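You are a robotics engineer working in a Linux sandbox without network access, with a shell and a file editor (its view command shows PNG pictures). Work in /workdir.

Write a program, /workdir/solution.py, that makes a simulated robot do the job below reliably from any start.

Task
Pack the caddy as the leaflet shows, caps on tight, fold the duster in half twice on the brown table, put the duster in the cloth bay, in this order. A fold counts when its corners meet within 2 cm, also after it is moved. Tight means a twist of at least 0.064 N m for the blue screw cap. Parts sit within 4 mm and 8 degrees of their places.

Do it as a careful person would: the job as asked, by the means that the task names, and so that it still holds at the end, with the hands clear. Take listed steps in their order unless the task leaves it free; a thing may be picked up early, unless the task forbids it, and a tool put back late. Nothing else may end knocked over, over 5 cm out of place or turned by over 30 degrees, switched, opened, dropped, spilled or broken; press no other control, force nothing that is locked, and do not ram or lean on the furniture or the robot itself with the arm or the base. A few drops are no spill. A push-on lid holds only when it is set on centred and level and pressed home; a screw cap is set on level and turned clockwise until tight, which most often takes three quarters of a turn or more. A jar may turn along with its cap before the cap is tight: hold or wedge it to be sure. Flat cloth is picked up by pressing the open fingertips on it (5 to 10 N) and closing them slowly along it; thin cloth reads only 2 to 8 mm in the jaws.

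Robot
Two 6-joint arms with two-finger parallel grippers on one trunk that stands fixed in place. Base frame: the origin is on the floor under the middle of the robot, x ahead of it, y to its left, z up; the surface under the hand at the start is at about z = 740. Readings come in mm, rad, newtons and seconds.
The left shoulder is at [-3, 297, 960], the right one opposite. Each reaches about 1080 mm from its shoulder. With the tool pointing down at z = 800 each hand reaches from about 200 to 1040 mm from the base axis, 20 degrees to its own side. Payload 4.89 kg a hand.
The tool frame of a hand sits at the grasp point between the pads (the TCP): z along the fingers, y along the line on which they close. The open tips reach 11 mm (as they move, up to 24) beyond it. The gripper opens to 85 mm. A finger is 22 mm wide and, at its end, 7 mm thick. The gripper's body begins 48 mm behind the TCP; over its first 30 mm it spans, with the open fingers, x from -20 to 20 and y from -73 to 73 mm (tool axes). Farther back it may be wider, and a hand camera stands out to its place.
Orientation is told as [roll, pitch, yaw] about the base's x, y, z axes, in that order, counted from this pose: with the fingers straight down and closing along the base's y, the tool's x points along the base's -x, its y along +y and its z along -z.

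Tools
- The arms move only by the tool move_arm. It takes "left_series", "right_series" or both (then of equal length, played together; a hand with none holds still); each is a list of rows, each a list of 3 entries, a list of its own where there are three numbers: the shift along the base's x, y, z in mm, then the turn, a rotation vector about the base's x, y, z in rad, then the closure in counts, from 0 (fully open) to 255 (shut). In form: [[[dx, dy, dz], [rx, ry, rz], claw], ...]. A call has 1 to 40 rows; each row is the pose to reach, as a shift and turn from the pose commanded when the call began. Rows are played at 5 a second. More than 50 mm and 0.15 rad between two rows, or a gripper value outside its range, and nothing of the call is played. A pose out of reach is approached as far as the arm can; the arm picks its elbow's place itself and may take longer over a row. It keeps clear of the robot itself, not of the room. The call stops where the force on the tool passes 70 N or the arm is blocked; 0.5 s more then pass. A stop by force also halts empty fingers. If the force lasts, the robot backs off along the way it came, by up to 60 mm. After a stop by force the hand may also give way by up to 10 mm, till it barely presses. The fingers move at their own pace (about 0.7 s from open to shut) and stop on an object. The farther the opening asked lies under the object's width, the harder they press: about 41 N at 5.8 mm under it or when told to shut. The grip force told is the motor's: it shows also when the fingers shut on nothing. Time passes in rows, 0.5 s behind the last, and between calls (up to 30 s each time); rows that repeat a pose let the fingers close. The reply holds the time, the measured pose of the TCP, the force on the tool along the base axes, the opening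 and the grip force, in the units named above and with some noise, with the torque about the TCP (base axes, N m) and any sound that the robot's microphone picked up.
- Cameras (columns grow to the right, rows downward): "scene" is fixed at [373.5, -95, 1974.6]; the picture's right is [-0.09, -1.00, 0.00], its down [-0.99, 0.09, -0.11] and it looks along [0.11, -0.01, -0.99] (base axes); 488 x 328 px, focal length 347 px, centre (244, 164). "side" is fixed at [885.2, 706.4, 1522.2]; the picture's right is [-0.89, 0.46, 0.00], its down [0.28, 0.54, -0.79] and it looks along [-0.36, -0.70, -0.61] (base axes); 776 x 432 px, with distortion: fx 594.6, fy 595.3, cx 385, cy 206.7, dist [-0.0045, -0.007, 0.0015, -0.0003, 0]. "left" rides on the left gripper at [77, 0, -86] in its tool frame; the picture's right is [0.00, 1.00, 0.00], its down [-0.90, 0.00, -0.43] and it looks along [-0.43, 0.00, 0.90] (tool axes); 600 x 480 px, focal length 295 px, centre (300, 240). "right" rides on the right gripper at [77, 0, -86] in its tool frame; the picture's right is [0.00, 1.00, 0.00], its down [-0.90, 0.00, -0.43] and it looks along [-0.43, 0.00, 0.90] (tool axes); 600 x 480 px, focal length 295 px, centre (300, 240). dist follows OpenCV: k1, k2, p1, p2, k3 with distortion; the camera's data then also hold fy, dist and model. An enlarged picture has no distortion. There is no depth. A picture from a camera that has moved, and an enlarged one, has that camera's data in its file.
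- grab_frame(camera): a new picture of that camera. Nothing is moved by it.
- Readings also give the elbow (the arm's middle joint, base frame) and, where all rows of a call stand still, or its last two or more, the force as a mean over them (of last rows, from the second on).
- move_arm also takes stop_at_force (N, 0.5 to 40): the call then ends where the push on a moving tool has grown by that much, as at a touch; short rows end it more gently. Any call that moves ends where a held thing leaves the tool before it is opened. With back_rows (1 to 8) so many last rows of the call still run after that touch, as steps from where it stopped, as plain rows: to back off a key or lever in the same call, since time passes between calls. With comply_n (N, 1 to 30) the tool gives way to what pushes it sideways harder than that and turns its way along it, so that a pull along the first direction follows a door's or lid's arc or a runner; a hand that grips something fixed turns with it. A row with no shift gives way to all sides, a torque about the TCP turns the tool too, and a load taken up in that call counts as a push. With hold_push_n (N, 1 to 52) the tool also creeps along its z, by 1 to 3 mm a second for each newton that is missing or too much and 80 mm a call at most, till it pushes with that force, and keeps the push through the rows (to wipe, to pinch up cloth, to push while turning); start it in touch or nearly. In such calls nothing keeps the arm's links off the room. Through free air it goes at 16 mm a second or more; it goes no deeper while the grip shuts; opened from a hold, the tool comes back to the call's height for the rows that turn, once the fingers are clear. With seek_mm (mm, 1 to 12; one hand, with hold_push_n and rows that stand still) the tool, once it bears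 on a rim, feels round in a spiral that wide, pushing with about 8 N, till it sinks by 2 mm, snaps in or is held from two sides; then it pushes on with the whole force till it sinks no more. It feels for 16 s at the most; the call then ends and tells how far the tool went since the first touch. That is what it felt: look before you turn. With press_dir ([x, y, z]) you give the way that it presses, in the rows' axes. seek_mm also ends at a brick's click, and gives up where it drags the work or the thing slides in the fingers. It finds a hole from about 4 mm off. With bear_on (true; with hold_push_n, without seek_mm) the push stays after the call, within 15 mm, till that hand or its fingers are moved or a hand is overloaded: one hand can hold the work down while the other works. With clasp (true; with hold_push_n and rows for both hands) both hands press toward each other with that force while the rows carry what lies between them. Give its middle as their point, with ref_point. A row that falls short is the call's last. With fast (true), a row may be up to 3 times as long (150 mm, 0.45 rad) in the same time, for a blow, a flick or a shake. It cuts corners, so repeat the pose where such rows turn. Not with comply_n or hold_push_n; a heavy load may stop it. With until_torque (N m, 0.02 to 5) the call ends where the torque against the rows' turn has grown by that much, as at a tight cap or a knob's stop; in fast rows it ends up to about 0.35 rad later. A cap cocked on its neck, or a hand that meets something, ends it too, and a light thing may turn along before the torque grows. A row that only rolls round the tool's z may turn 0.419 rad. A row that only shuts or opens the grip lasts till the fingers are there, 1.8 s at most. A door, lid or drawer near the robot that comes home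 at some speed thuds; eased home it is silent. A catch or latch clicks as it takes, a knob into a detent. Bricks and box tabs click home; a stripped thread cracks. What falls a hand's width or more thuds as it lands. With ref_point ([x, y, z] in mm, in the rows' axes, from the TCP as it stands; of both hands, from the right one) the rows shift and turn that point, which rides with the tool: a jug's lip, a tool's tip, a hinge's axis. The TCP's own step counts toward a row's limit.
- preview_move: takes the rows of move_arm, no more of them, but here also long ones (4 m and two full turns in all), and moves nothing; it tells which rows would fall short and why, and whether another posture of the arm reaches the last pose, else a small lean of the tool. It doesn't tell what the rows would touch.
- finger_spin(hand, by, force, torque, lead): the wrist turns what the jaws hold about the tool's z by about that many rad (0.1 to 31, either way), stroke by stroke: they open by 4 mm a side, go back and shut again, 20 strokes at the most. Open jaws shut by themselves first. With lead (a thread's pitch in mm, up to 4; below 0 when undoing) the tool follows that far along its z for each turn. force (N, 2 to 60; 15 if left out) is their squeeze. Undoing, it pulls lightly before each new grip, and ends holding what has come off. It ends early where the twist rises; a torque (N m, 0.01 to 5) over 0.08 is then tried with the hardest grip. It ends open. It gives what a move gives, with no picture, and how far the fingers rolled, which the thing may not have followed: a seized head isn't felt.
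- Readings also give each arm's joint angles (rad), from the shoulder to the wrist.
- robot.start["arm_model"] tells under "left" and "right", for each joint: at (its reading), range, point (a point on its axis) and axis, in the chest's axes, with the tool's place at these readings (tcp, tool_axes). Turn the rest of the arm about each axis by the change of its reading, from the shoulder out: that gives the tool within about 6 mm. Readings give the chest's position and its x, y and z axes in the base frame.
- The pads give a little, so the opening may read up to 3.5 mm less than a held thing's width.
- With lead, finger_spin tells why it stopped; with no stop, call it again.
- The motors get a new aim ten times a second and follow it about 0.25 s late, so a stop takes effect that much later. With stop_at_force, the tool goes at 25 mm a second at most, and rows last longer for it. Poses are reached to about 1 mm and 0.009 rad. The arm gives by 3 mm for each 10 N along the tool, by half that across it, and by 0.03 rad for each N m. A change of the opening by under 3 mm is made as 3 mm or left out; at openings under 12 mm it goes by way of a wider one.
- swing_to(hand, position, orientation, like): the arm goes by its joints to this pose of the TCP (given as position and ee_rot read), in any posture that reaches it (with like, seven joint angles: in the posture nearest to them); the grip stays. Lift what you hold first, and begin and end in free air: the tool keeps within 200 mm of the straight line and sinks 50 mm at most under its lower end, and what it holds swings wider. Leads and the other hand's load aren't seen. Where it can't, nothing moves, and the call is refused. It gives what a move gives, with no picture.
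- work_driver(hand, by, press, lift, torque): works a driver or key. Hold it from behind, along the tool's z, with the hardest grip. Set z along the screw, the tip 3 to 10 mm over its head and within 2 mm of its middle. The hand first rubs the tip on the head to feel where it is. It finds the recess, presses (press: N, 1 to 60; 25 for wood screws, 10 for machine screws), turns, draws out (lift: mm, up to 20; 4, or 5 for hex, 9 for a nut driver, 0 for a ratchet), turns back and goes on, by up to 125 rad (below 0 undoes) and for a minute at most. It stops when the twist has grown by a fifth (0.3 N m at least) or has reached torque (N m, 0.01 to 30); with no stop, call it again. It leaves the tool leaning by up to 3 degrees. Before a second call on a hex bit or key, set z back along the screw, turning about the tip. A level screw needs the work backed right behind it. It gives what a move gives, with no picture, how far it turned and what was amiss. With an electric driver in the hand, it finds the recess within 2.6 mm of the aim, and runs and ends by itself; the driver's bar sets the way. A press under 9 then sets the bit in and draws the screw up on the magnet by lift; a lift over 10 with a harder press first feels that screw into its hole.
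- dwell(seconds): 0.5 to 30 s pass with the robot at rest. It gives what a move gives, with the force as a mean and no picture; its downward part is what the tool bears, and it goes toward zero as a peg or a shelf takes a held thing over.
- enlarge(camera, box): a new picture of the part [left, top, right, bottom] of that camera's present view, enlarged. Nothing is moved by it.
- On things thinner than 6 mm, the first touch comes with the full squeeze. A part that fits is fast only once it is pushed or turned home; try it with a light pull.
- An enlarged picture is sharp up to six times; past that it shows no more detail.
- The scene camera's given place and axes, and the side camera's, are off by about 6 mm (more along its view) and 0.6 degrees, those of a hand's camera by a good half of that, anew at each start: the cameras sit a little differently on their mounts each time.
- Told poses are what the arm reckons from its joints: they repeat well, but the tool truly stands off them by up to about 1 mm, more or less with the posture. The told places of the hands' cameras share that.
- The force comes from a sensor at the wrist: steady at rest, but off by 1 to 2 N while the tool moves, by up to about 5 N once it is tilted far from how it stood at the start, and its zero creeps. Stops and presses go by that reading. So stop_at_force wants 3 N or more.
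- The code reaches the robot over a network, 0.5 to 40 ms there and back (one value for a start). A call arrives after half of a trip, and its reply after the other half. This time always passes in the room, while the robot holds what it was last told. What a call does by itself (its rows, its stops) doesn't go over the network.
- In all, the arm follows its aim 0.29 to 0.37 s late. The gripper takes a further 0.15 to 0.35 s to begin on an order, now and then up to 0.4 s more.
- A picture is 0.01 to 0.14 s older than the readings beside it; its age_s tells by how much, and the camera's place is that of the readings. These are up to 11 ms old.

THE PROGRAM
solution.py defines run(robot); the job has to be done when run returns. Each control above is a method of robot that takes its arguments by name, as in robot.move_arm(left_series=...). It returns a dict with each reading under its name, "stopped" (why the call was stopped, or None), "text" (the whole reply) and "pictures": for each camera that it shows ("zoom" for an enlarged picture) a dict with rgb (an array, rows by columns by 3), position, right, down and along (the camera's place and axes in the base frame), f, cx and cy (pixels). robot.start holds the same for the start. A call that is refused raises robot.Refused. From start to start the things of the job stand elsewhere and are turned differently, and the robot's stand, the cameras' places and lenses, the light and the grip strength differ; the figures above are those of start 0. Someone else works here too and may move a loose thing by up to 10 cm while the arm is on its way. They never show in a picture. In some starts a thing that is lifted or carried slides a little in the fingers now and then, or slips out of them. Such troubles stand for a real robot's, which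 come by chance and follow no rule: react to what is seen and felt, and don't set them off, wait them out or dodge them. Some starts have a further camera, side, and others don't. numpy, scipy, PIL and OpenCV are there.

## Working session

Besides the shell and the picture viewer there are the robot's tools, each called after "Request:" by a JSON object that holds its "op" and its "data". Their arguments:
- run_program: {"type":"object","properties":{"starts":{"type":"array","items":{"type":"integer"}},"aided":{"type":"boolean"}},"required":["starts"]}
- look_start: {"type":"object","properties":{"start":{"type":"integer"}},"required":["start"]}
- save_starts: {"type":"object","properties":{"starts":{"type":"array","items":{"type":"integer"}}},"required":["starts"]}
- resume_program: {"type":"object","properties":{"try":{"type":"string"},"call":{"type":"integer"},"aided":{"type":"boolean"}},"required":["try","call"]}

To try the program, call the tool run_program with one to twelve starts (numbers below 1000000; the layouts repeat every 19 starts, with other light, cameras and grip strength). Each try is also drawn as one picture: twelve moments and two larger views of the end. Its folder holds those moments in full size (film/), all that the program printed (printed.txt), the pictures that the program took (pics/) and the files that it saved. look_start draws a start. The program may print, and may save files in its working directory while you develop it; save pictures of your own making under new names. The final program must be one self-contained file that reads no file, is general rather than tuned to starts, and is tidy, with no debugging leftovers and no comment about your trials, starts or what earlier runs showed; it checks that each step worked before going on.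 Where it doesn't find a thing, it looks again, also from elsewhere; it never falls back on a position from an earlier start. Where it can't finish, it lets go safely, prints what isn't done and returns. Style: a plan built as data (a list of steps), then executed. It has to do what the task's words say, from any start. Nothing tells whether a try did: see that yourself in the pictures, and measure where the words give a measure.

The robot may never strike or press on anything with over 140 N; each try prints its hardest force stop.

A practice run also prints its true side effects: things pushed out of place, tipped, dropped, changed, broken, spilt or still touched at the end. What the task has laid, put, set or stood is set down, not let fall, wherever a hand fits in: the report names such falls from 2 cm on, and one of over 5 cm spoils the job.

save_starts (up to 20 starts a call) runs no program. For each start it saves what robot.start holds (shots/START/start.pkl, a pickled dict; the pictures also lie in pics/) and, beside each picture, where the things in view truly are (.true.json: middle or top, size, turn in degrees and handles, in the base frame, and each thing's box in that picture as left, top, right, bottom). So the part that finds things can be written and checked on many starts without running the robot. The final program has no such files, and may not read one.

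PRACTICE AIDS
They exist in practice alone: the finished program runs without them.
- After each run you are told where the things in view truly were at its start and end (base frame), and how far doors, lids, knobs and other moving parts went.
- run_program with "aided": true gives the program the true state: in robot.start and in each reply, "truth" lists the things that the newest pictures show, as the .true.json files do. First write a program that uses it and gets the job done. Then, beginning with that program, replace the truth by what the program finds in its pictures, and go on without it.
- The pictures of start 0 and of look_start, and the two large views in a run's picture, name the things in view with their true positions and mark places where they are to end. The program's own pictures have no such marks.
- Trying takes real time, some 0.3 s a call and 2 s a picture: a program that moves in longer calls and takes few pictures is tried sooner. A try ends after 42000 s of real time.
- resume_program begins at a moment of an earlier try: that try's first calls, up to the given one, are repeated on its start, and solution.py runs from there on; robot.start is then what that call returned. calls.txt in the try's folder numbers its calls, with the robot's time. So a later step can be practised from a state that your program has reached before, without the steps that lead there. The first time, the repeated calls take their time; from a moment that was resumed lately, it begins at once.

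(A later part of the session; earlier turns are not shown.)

Request:
{"op": "run_program", "data": {"starts": [1,2,6,7,10,11,12,16,17], "aided": true}}

```text
start 1: the program ran to its end; ended at 347 s after 103 calls; force stops 1, the hardest at 150 N; side effects: kit bottle cap on the floor; kit can on the floor; kit can cap on the floor; kit swab cap on the floor; picture: runs/047_start1/film.png
truly, at the start (base frame, mm): dropper bottle middle [515.0, -220.0, 785.0], turned 104.0 degrees; red spray can middle [499.0, -285.0, 793.0], turned -97.0 degrees; dust blower middle [504.0, -374.0, 796.0], turned -99.0 degrees; polish jar middle [503.0, -467.0, 764.0], turned -89.0 degrees; swab tube middle [515.0, -548.0, 778.0], turned -178.0 degrees; soft dusting brush middle [380.0, -454.0, 759.0], turned 5.0 degrees; stiff flux brush middle [416.0, -451.0, 759.0], turned 5.0 degrees; blue screw cap middle [461.0, -177.0, 750.0], turned -1.0 degrees; red snap cap middle [403.0, -265.0, 755.0], turned -92.0 degrees; green push cap middle [402.0, -334.0, 748.0], turned 150.0 degrees; duster middle [589.0, 70.0, 741.0], its own corners [[439.0, 253.0, 742.0], [410.0, -69.0, 741.0], [731.0, -105.0, 741.0], [760.0, 216.0, 741.0]], 100% lying open; brown table top [694.0, -170.0, 740.0], turned -90.0 degrees; cloth bay top [659.0, -283.0, 746.0], turned -90.0 degrees; brush rest middle [397.0, -438.0, 749.0], turned -85.0 degrees; teal caddy middle [659.0, -360.0, 766.0], turned -90.0 degrees; label middle [602.0, 375.0, 815.0], turned -90.0 degrees
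truly, at the end (base frame, mm): 
truly, parts that move: mailer right inner wall turns from 90 (shut) to 0 (open) degrees: 0 at the start, 0 to 0 on the way, 0 at the end

start 2: the program ran to its end; ended at 342 s after 104 calls; force stops 2, the hardest at 112 N; side effects: kit bottle cap on the floor; kit can on the floor; kit can cap on the floor; picture: runs/047_start2/film.png
truly, at the start (base frame, mm): dropper bottle middle [447.0, -169.0, 785.0], turned -148.0 degrees; red spray can middle [425.0, -260.0, 793.0], turned -79.0 degrees; dust blower middle [445.0, -377.0, 796.0], turned -66.0 degrees; polish jar middle [442.0, -506.0, 764.0], turned -73.0 degrees; swab tube middle [500.0, -574.0, 778.0], turned 102.0 degrees; soft dusting brush middle [337.0, -445.0, 759.0], turned 5.0 degrees; stiff flux brush middle [373.0, -442.0, 759.0], turned 5.0 degrees; blue screw cap middle [382.0, -158.0, 750.0], turned 176.0 degrees; red snap cap middle [341.0, -270.0, 755.0], turned -101.0 degrees; green push cap middle [371.0, -337.0, 748.0], turned -84.0 degrees; duster middle [538.0, 67.0, 741.0], its own corners [[350.0, 212.0, 742.0], [394.0, -109.0, 741.0], [715.0, -72.0, 741.0], [671.0, 249.0, 741.0]], 100% lying open; brown table top [644.0, -170.0, 740.0], turned -90.0 degrees; cloth bay top [609.0, -283.0, 746.0], turned -90.0 degrees; brush rest middle [355.0, -428.0, 749.0], turned -85.0 degrees; teal caddy middle [609.0, -360.0, 766.0], turned -90.0 degrees; cleaning kit leaflet middle [859.0, -245.0, 873.0], turned -87.0 degrees
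truly, at the end (base frame, mm): dropper bottle middle [492.0, -165.0, 759.0], turned -59.0 degrees; red spray can middle [288.0, -162.0, 23.0], turned 55.0 degrees; dust blower middle [445.0, -377.0, 796.0], turned -66.0 degrees; polish jar middle [442.0, -506.0, 764.0], turned -73.0 degrees; swab tube middle [500.0, -574.0, 778.0], turned 102.0 degrees; soft dusting brush middle [337.0, -445.0, 759.0], turned 5.0 degrees; stiff flux brush middle [373.0, -442.0, 759.0], turned 5.0 degrees; blue screw cap middle [710.0, -471.0, 10.0], turned 55.0 degrees; red snap cap middle [394.0, -206.0, 15.0], turned -65.0 degrees; green push cap middle [371.0, -337.0, 748.0], turned -84.0 degrees; duster middle [618.0, -273.0, 752.0], its own corners [[651.0, -349.0, 766.0], [677.0, -353.0, 747.0], [683.0, -354.0, 750.0], [653.0, -334.0, 756.0]], 24% lying open; brown table top [644.0, -170.0, 740.0], turned -90.0 degrees; cloth bay top [609.0, -283.0, 746.0], turned -90.0 degrees; cleaning kit leaflet middle [859.0, -245.0, 873.0], turned -87.0 degrees; teal caddy middle [609.0, -360.0, 766.0], turned -90.0 degrees; label middle [552.0, 375.0, 815.0], turned -90.0 degrees
truly, parts that move: mailer right inner wall turns from 90 (shut) to 0 (open) degrees: 0 at the start, 0 to 0 on the way, 0 at the end; mailer right wall top turns from 90 (shut) to 0 (open) degrees: 0 at the start, 0 to 0 on the way, 0 at the end

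start 6: the program ran to its end; ended at 343 s after 101 calls; force stops 3, the hardest at 142 N; side effects: kit bottle cap on the floor; kit can cap on the floor; picture: runs/047_start6/film.png
truly, at the start (base frame, mm): dropper bottle middle [539.0, -272.0, 785.0], turned 81.0 degrees; red spray can middle [611.0, -269.0, 793.0], turned -98.0 degrees; dust blower middle [607.0, -384.0, 796.0], turned -81.0 degrees; polish jar middle [597.0, -489.0, 764.0], turned -102.0 degrees; swab tube middle [613.0, -565.0, 778.0], turned 48.0 degrees; soft dusting brush middle [501.0, -515.0, 759.0], turned -2.0 degrees; stiff flux brush middle [537.0, -516.0, 759.0], turned -2.0 degrees; blue screw cap middle [497.0, -114.0, 750.0], turned 8.0 degrees; red snap cap middle [472.0, -322.0, 755.0], turned 77.0 degrees; green push cap middle [516.0, -398.0, 748.0], turned -74.0 degrees; duster middle [704.0, -21.0, 741.0], its own corners [[520.0, 128.0, 742.0], [556.0, -194.0, 741.0], [877.0, -164.0, 741.0], [841.0, 158.0, 741.0]], 100% lying open; brown table top [794.0, -220.0, 740.0], turned -90.0 degrees; cloth bay top [759.0, -333.0, 746.0], turned -90.0 degrees; brush rest middle [520.0, -501.0, 749.0], turned -92.0 degrees
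truly, at the end (base frame, mm): dropper bottle middle [541.0, -271.0, 785.0], turned 81.0 degrees; red spray can middle [617.0, -331.0, 762.0], turned -157.0 degrees; dust blower middle [603.0, -390.0, 797.0], turned -77.0 degrees; polish jar middle [597.0, -489.0, 764.0], turned -102.0 degrees; swab tube middle [613.0, -565.0, 778.0], turned 48.0 degrees; soft dusting brush middle [501.0, -515.0, 759.0], turned -2.0 degrees; stiff flux brush middle [537.0, -516.0, 759.0], turned -2.0 degrees; blue screw cap middle [72.0, -239.0, 12.0], turned 67.0 degrees; red snap cap middle [596.0, -298.0, 15.0], turned -7.0 degrees; green push cap middle [516.0, -398.0, 748.0], turned -74.0 degrees; duster middle [768.0, -327.0, 751.0], its own corners [[832.0, -415.0, 750.0], [842.0, -403.0, 747.0], [842.0, -408.0, 749.0], [843.0, -404.0, 750.0]], 27% lying open; brown table top [794.0, -220.0, 740.0], turned -90.0 degrees; cloth bay top [759.0, -333.0, 746.0], turned -90.0 degrees; cleaning kit leaflet middle [999.0, -336.0, 873.0], turned -95.0 degrees; teal caddy middle [759.0, -410.0, 766.0], turned -90.0 degrees; mailer right front ear middle [517.0, 539.0, 741.0], turned to -0.0 degrees (shut 90.0, open 0.0)
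truly, parts that move: mailer front wall turns from 90 (shut) to 0 (open) degrees: 0 at the start, 0 to 0 on the way, 0 at the end; mailer right outer wall turns from 90 (shut) to 0 (open) degrees: -0 at the start, -0 to -0 on the way, -0 at the end; mailer right inner wall turns from 90 (shut) to 0 (open) degrees: 0 at the start, 0 to 0 on the way, 0 at the end; mailer right wall top turns from 90 (shut) to 0 (open) degrees: 0 at the start, 0 to 0 on the way, 0 at the end; mailer right front ear turns from 90 (shut) to 0 (open) degrees: -0 at the start, -0 to -0 on the way, -0 at the end

start 7: the program ran to its end; ended at 360 s after 115 calls; force stops 1, the hardest at 187 N; side effects: kit can on the floor; kit can cap on the floor; kit blower on the floor; kit swab cap on the floor; picture: runs/047_start7/film.png
truly, at the start (base frame, mm): dropper bottle middle [461.0, -157.0, 785.0], turned -103.0 degrees; red spray can middle [311.0, -93.0, 793.0], turned 116.0 degrees; dust blower middle [427.0, -336.0, 796.0], turned -159.0 degrees; polish jar middle [452.0, -419.0, 764.0], turned -75.0 degrees; swab tube middle [486.0, -579.0, 778.0], turned 178.0 degrees; soft dusting brush middle [340.0, -473.0, 759.0], turned -8.0 degrees; stiff flux brush middle [376.0, -478.0, 759.0], turned -8.0 degrees; blue screw cap middle [468.0, -216.0, 750.0], turned -124.0 degrees; red snap cap middle [345.0, -271.0, 755.0], turned 174.0 degrees; green push cap middle [337.0, -332.0, 748.0], turned 151.0 degrees; duster middle [533.0, 80.0, 741.0], its own corners [[368.0, 249.0, 742.0], [367.0, -74.0, 741.0], [690.0, -82.0, 741.0], [691.0, 241.0, 741.0]], 100% lying open; brown table top [644.0, -170.0, 740.0], turned -90.0 degrees; cloth bay top [609.0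, -283.0, 746.0], turned -90.0 degrees; brush rest middle [361.0, -461.0, 749.0], turned -98.0 degrees; teal caddy middle [609.0, -360.0, 766.0], turned -90.0 degrees; cleaning kit leaflet middle [830.0, -310.0, 873.0], turned -89.0 degrees
truly, at the end (base frame, mm): dropper bottle middle [27.0, -172.0, 64.0], turned 81.0 degrees; red spray can middle [194.0, -340.0, 23.0], turned 23.0 degrees; dust blower middle [113.0, -402.0, 56.0], turned -158.0 degrees; polish jar middle [452.0, -419.0, 764.0], turned -75.0 degrees; swab tube middle [486.0, -579.0, 778.0], turned 178.0 degrees; soft dusting brush middle [340.0, -473.0, 759.0], turned -8.0 degrees; stiff flux brush middle [376.0, -478.0, 759.0], turned -8.0 degrees; blue screw cap middle [492.0, -233.0, 750.0], turned -132.0 degrees; red snap cap middle [13.0, -333.0, 15.0], turned -17.0 degrees; green push cap middle [48.0, -466.0, 8.0], turned -22.0 degrees; duster middle [553.0, -249.0, 755.0], its own corners [[654.0, -381.0, 773.0], [387.0, -259.0, 741.0], [396.0, -270.0, 741.0], [673.0, -359.0, 756.0]], 48% lying open; brown table top [644.0, -170.0, 740.0], turned -90.0 degrees; cloth bay top [609.0, -283.0, 746.0], turned -90.0 degrees; cleaning kit leaflet middle [830.0, -310.0, 873.0], turned -89.0 degrees; teal caddy middle [609.0, -360.0, 766.0], turned -90.0 degrees; label middle [552.0, 375.0, 815.0], turned -90.0 degrees
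truly, parts that move: mailer right inner wall turns from 90 (shut) to 0 (open) degrees: 0 at the start, 0 to 0 on the way, 0 at the end; mailer right wall top turns from 90 (shut) to 0 (open) degrees: 0 at the start, 0 to 0 on the way, 0 at the end
CRASH Failed('the duster was not found')

start 10: the program ran to its end; ended at 390 s after 125 calls; force stops 0; side effects: kit bottle on the floor; kit bottle cap on the floor; kit can on the floor; kit can cap on the floor; kit jar on the floor; kit swab cap on the floor; picture: runs/047_start10/film.png
truly, at the start (base frame, mm): dropper bottle middle [426.0, -310.0, 785.0], turned -79.0 degrees; red spray can middle [434.0, -378.0, 793.0], turned -79.0 degrees; dust blower middle [431.0, -478.0, 796.0], turned -79.0 degrees; polish jar middle [352.0, -247.0, 764.0], turned 94.0 degrees; swab tube middle [491.0, -689.0, 778.0], turned -55.0 degrees; soft dusting brush middle [352.0, -608.0, 759.0], turned -13.0 degrees; stiff flux brush middle [387.0, -616.0, 759.0], turned -13.0 degrees; blue screw cap middle [494.0, -236.0, 750.0], turned 42.0 degrees; red snap cap middle [349.0, -320.0, 755.0], turned -10.0 degrees; green push cap middle [335.0, -394.0, 748.0], turned -100.0 degrees; duster middle [554.0, -30.0, 741.0], its own corners [[378.0, 128.0, 742.0], [397.0, -195.0, 741.0], [720.0, -182.0, 741.0], [701.0, 141.0, 741.0]], 100% lying open; brown table top [644.0, -270.0, 740.0], turned -90.0 degrees; cloth bay top [609.0, -383.0, 746.0], turned -90.0 degrees; brush rest middle [373.0, -597.0, 749.0], turned -103.0 degrees; teal caddy middle [609.0, -460.0, 766.0], turned -90.0 degrees; label middle [552.0, 275.0, 815.0], turned -90.0 degrees
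truly, at the end (base frame, mm): dropper bottle middle [-76.0, -316.0, 19.0], turned 126.0 degrees; red spray can middle [-60.0, -396.0, 23.0], turned 113.0 degrees; dust blower middle [431.0, -478.0, 796.0], turned -79.0 degrees; polish jar middle [46.0, -267.0, 25.0], turned 123.0 degrees; swab tube middle [491.0, -689.0, 778.0], turned -55.0 degrees; soft dusting brush middle [352.0, -608.0, 759.0], turned -13.0 degrees; stiff flux brush middle [387.0, -616.0, 759.0], turned -13.0 degrees; blue screw cap middle [384.0, -225.0, 12.0], turned -138.0 degrees; red snap cap middle [-139.0, -309.0, 15.0], turned -168.0 degrees; green push cap middle [324.0, -408.0, 8.0], turned -21.0 degrees; duster middle [573.0, -352.0, 759.0], its own corners [[659.0, -471.0, 752.0], [503.0, -368.0, 741.0], [579.0, -396.0, 747.0], [677.0, -462.0, 754.0]], 37% lying open; brown table top [644.0, -270.0, 740.0], turned -90.0 degrees; cloth bay top [609.0, -383.0, 746.0], turned -90.0 degrees; cleaning kit leaflet middle [841.0, -428.0, 873.0], turned -88.0 degrees; teal caddy middle [609.0, -460.0, 766.0], turned -90.0 degrees; mailer right outer wall middle [456.0, 480.0, 741.0], turned to -0.0 degrees (shut 90.0, open 0.0)
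truly, parts that move: mailer right outer wall turns from 90 (shut) to 0 (open) degrees: -0 at the start, -0 to -0 on the way, -0 at the end; mailer right front ear turns from 90 (shut) to 0 (open) degrees: -0 at the start, -0 to -0 on the way, -0 at the end; mailer right wall top turns from 90 (shut) to 0 (open) degrees: 0 at the start, 0 to 0 on the way, 0 at the end

start 11: the program ran to its end; ended at 383 s after 110 calls; force stops 0; side effects: kit bottle on the floor; kit bottle cap on the floor; kit can on the floor; kit can cap on the floor; picture: runs/047_start11/film.png
truly, at the start (base frame, mm): dropper bottle middle [607.0, -140.0, 786.0], turned -97.0 degrees; red spray can middle [601.0, -273.0, 793.0], turned -72.0 degrees; dust blower middle [600.0, -360.0, 796.0], turned -121.0 degrees; polish jar middle [591.0, -500.0, 764.0], turned -82.0 degrees; swab tube middle [503.0, -554.0, 778.0], turned 36.0 degrees; soft dusting brush middle [483.0, -430.0, 759.0], turned 7.0 degrees; stiff flux brush middle [518.0, -426.0, 759.0], turned 7.0 degrees; blue screw cap middle [482.0, -205.0, 750.0], turned -178.0 degrees; red snap cap middle [519.0, -278.0, 755.0], turned -76.0 degrees; green push cap middle [706.0, -575.0, 748.0], turned 83.0 degrees; duster middle [686.0, 29.0, 741.0], its own corners [[517.0, 193.0, 741.0], [527.0, -129.0, 741.0], [847.0, -128.0, 741.0], [838.0, 195.0, 741.0]], 100% lying open; brown table top [794.0, -170.0, 740.0], turned -90.0 degrees; cloth bay top [759.0, -283.0, 746.0], turned -90.0 degrees; brush rest middle [499.0, -413.0, 749.0], turned -83.0 degrees; label middle [702.0, 375.0, 815.0], turned -90.0 degrees; wire reel middle [554.0, 395.0, 750.0], turned -90.0 degrees
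truly, at the end (base frame, mm): dropper bottle middle [130.0, -269.0, 19.0], turned -87.0 degrees; red spray can middle [181.0, -316.0, 23.0], turned -81.0 degrees; dust blower middle [600.0, -360.0, 796.0], turned -121.0 degrees; polish jar middle [591.0, -500.0, 764.0], turned -82.0 degrees; swab tube middle [503.0, -554.0, 778.0], turned 36.0 degrees; soft dusting brush middle [483.0, -430.0, 759.0], turned 7.0 degrees; stiff flux brush middle [518.0, -426.0, 759.0], turned 7.0 degrees; blue screw cap middle [762.0, -336.0, 12.0], turned 122.0 degrees; red snap cap middle [532.0, -277.0, 15.0], turned -71.0 degrees; green push cap middle [706.0, -575.0, 748.0], turned 83.0 degrees; duster middle [761.0, -276.0, 751.0], its own corners [[833.0, -358.0, 750.0], [844.0, -350.0, 747.0], [844.0, -354.0, 749.0], [842.0, -339.0, 750.0]], 27% lying open; brown table top [794.0, -170.0, 740.0], turned -90.0 degrees; cloth bay top [759.0, -283.0, 746.0], turned -90.0 degrees; cleaning kit leaflet middle [984.0, -318.0, 873.0], turned -92.0 degrees; teal caddy middle [759.0, -360.0, 766.0], turned -90.0 degrees; mailer right front ear middle [517.0, 589.0, 741.0], turned to -0.0 degrees (shut 90.0, open 0.0)
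truly, parts that move: mailer right inner wall turns from 90 (shut) to 0 (open) degrees: 0 at the start, 0 to 0 on the way, 0 at the end; mailer front wall turns from 90 (shut) to 0 (open) degrees: 0 at the start, 0 to 0 on the way, 0 at the end; mailer right wall top turns from 90 (shut) to 0 (open) degrees: 0 at the start, 0 to 0 on the way, 0 at the end; mailer right front ear turns from 90 (shut) to 0 (open) degrees: -0 at the start, -0 to -0 on the way, -0 at the end

start 12: the program ran to its end; ended at 422 s after 122 calls; force stops 1, the hardest at 186 N; side effects: kit bottle on the floor; kit bottle cap on the floor; kit can on the floor; kit swab cap on the floor; picture: runs/047_start12/film.png
truly, at the start (base frame, mm): dropper bottle middle [580.0, -298.0, 785.0], turned -116.0 degrees; red spray can middle [547.0, -405.0, 793.0], turned -128.0 degrees; dust blower middle [590.0, -515.0, 796.0], turned -100.0 degrees; polish jar middle [600.0, -629.0, 764.0], turned 131.0 degrees; swab tube middle [560.0, -739.0, 778.0], turned 141.0 degrees; soft dusting brush middle [481.0, -615.0, 759.0], turned 6.0 degrees; stiff flux brush middle [517.0, -611.0, 759.0], turned 6.0 degrees; blue screw cap middle [519.0, -305.0, 750.0], turned -83.0 degrees; red snap cap middle [492.0, -727.0, 755.0], turned -5.0 degrees; green push cap middle [498.0, -472.0, 748.0], turned -100.0 degrees; duster middle [683.0, -79.0, 741.0], its own corners [[513.0, 85.0, 742.0], [521.0, -238.0, 741.0], [844.0, -237.0, 741.0], [837.0, 86.0, 741.0]], 100% lying open; brown table top [794.0, -320.0, 740.0], turned -90.0 degrees; cloth bay top [759.0, -433.0, 746.0], turned -90.0 degrees; label middle [702.0, 225.0, 815.0], turned -90.0 degrees; wire reel middle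 [554.0, 245.0, 750.0], turned -90.0 degrees; label feeder middle [745.0, 225.0, 777.0], turned -90.0 degrees
truly, at the end (base frame, mm): dropper bottle middle [-14.0, -295.0, 19.0], turned -90.0 degrees; red spray can middle [149.0, -394.0, 23.0], turned -92.0 degrees; dust blower middle [590.0, -515.0, 796.0], turned -100.0 degrees; polish jar middle [600.0, -629.0, 764.0], turned 131.0 degrees; swab tube middle [560.0, -739.0, 778.0], turned 141.0 degrees; soft dusting brush middle [481.0, -615.0, 759.0], turned 6.0 degrees; stiff flux brush middle [517.0, -611.0, 759.0], turned 6.0 degrees; blue screw cap middle [1021.0, -497.0, 12.0], turned -17.0 degrees; red snap cap middle [492.0, -727.0, 755.0], turned -5.0 degrees; green push cap middle [528.0, -367.0, 18.0], turned 17.0 degrees; duster middle [754.0, -426.0, 751.0], its own corners [[831.0, -506.0, 747.0], [844.0, -486.0, 747.0], [843.0, -493.0, 749.0], [843.0, -478.0, 750.0]], 27% lying open; brown table top [794.0, -320.0, 740.0], turned -90.0 degrees; cloth bay top [759.0, -433.0, 746.0], turned -90.0 degrees; cleaning kit leaflet middle [982.0, -462.0, 873.0], turned -88.0 degrees; teal caddy middle [759.0, -510.0, 766.0], turned -90.0 degrees; mailer front wall middle [516.0, 560.0, 741.0], turned to 0.0 degrees (shut 90.0, open 0.0)
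truly, parts that move: mailer right front ear turns from 90 (shut) to 0 (open) degrees: -0 at the start, -0 to -0 on the way, -0 at the end; mailer right inner wall turns from 90 (shut) to 0 (open) degrees: 0 at the start, 0 to 0 on the way, 0 at the end; mailer right outer wall turns from 90 (shut) to 0 (open) degrees: -0 at the start, -0 to -0 on the way, -0 at the end; mailer right wall top turns from 90 (shut) to 0 (open) degrees: 0 at the start, 0 to 0 on the way, 0 at the end; mailer front wall turns from 90 (shut) to 0 (open) degrees: 0 at the start, 0 to 0 on the way, 0 at the end

start 16: the program ran to its end; ended at 329 s after 103 calls; force stops 1, the hardest at 105 N; side effects: kit bottle on the floor; kit bottle cap on the floor; kit can on the floor; kit can cap on the floor; picture: runs/047_start16/film.png
truly, at the start (base frame, mm): dropper bottle middle [422.0, -198.0, 785.0], turned 20.0 degrees; red spray can middle [451.0, -320.0, 793.0], turned 176.0 degrees; dust blower middle [451.0, -407.0, 796.0], turned -81.0 degrees; polish jar middle [457.0, -488.0, 764.0], turned -88.0 degrees; swab tube middle [441.0, -551.0, 778.0], turned -160.0 degrees; soft dusting brush middle [342.0, -503.0, 759.0], turned -3.0 degrees; stiff flux brush middle [378.0, -505.0, 759.0], turned -3.0 degrees; blue screw cap middle [355.0, -201.0, 750.0], turned -77.0 degrees; red snap cap middle [360.0, -322.0, 755.0], turned 147.0 degrees; green push cap middle [345.0, -389.0, 748.0], turned -6.0 degrees; duster middle [528.0, 26.0, 741.0], its own corners [[337.0, 167.0, 742.0], [388.0, -153.0, 741.0], [708.0, -109.0, 741.0], [658.0, 210.0, 741.0]], 100% lying open; brown table top [644.0, -220.0, 740.0], turned -90.0 degrees; cloth bay top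 [609.0, -333.0, 746.0], turned -90.0 degrees; brush rest middle [361.0, -489.0, 749.0], turned -93.0 degrees; teal caddy middle [609.0, -410.0, 766.0], turned -90.0 degrees
truly, at the end (base frame, mm): dropper bottle middle [-282.0, -641.0, 18.0], turned 76.0 degrees; red spray can middle [-112.0, -316.0, 23.0], turned 92.0 degrees; dust blower middle [451.0, -407.0, 796.0], turned -81.0 degrees; polish jar middle [457.0, -488.0, 764.0], turned -88.0 degrees; swab tube middle [441.0, -551.0, 778.0], turned -160.0 degrees; soft dusting brush middle [342.0, -503.0, 759.0], turned -3.0 degrees; stiff flux brush middle [378.0, -505.0, 759.0], turned -3.0 degrees; blue screw cap middle [52.0, -311.0, 10.0], turned -139.0 degrees; red snap cap middle [-22.0, -320.0, 15.0], turned 34.0 degrees; green push cap middle [305.0, -388.0, 748.0], turned -10.0 degrees; duster middle [618.0, -322.0, 752.0], its own corners [[608.0, -392.0, 756.0], [679.0, -397.0, 749.0], [680.0, -400.0, 759.0], [621.0, -385.0, 757.0]], 22% lying open; brown table top [644.0, -220.0, 740.0], turned -90.0 degrees; cloth bay top [609.0, -333.0, 746.0], turned -90.0 degrees; cleaning kit leaflet middle [850.0, -360.0, 873.0], turned -97.0 degrees; teal caddy middle [609.0, -410.0, 766.0], turned -90.0 degrees; label middle [552.0, 325.0, 815.0], turned -90.0 degrees
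truly, parts that move: mailer right outer wall turns from 90 (shut) to 0 (open) degrees: -0 at the start, -0 to -0 on the way, -0 at the end; mailer right wall top turns from 90 (shut) to 0 (open) degrees: 0 at the start, 0 to 0 on the way, 0 at the end; mailer right inner wall turns from 90 (shut) to 0 (open) degrees: 0 at the start, 0 to 0 on the way, 0 at the end; mailer right front ear turns from 90 (shut) to 0 (open) degrees: -0 at the start, -0 to -0 on the way, -0 at the end

start 17: the program ran to its end; ended at 353 s after 104 calls; force stops 1, the hardest at 70 N; side effects: kit bottle cap on the floor; kit can on the floor; kit can cap on the floor; kit swab cap on the floor; picture: runs/047_start17/film.png
truly, at the start (base frame, mm): dropper bottle middle [563.0, -271.0, 785.0], turned -45.0 degrees; red spray can middle [550.0, -368.0, 793.0], turned -81.0 degrees; dust blower middle [554.0, -477.0, 796.0], turned -87.0 degrees; polish jar middle [556.0, -574.0, 764.0], turned -4.0 degrees; swab tube middle [525.0, -687.0, 778.0], turned 27.0 degrees; soft dusting brush middle [455.0, -563.0, 759.0], turned 4.0 degrees; stiff flux brush middle [490.0, -561.0, 759.0], turned 4.0 degrees; blue screw cap middle [461.0, -249.0, 750.0], turned -167.0 degrees; red snap cap middle [451.0, -333.0, 755.0], turned -28.0 degrees; green push cap middle [480.0, -407.0, 748.0], turned -111.0 degrees; duster middle [611.0, -9.0, 741.0], its own corners [[438.0, 153.0, 742.0], [450.0, -170.0, 741.0], [773.0, -164.0, 741.0], [761.0, 158.0, 741.0]], 100% lying open; brown table top [744.0, -270.0, 740.0], turned -90.0 degrees; cloth bay top [709.0, -383.0, 746.0], turned -90.0 degrees; brush rest middle [472.0, -547.0, 749.0], turned -86.0 degrees
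truly, at the end (base frame, mm): dropper bottle middle [586.0, -277.0, 785.0], turned -28.0 degrees; red spray can middle [-53.0, -397.0, 23.0], turned -87.0 degrees; dust blower middle [554.0, -477.0, 796.0], turned -87.0 degrees; polish jar middle [556.0, -574.0, 764.0], turned -4.0 degrees; swab tube middle [525.0, -687.0, 778.0], turned 27.0 degrees; soft dusting brush middle [455.0, -563.0, 759.0], turned 4.0 degrees; stiff flux brush middle [490.0, -561.0, 759.0], turned 4.0 degrees; blue screw cap middle [25.0, -314.0, 12.0], turned 98.0 degrees; red snap cap middle [561.0, -321.0, 15.0], turned -150.0 degrees; green push cap middle [347.0, -514.0, 8.0], turned 46.0 degrees; duster middle [707.0, -386.0, 752.0], its own corners [[785.0, -460.0, 749.0], [795.0, -454.0, 747.0], [796.0, -454.0, 749.0], [793.0, -442.0, 750.0]], 27% lying open; brown table top [744.0, -270.0, 740.0], turned -90.0 degrees; cloth bay top [709.0, -383.0, 746.0], turned -90.0 degrees; cleaning kit leaflet middle [954.0, -472.0, 873.0], turned -87.0 degrees; teal caddy middle [709.0, -460.0, 766.0], turned -90.0 degrees; mailer right front ear middle [467.0, 489.0, 741.0], turned to -0.0 degrees (shut 90.0, open 0.0)
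truly, parts that move: mailer right front ear turns from 90 (shut) to 0 (open) degrees: -0 at the start, -0 to -0 on the way, -0 at the end; mailer front wall turns from 90 (shut) to 0 (open) degrees: 0 at the start, 0 to 0 on the way, 0 at the end; mailer right outer wall turns from 90 (shut) to 0 (open) degrees: -0 at the start, -0 to -0 on the way, -0 at the end
```

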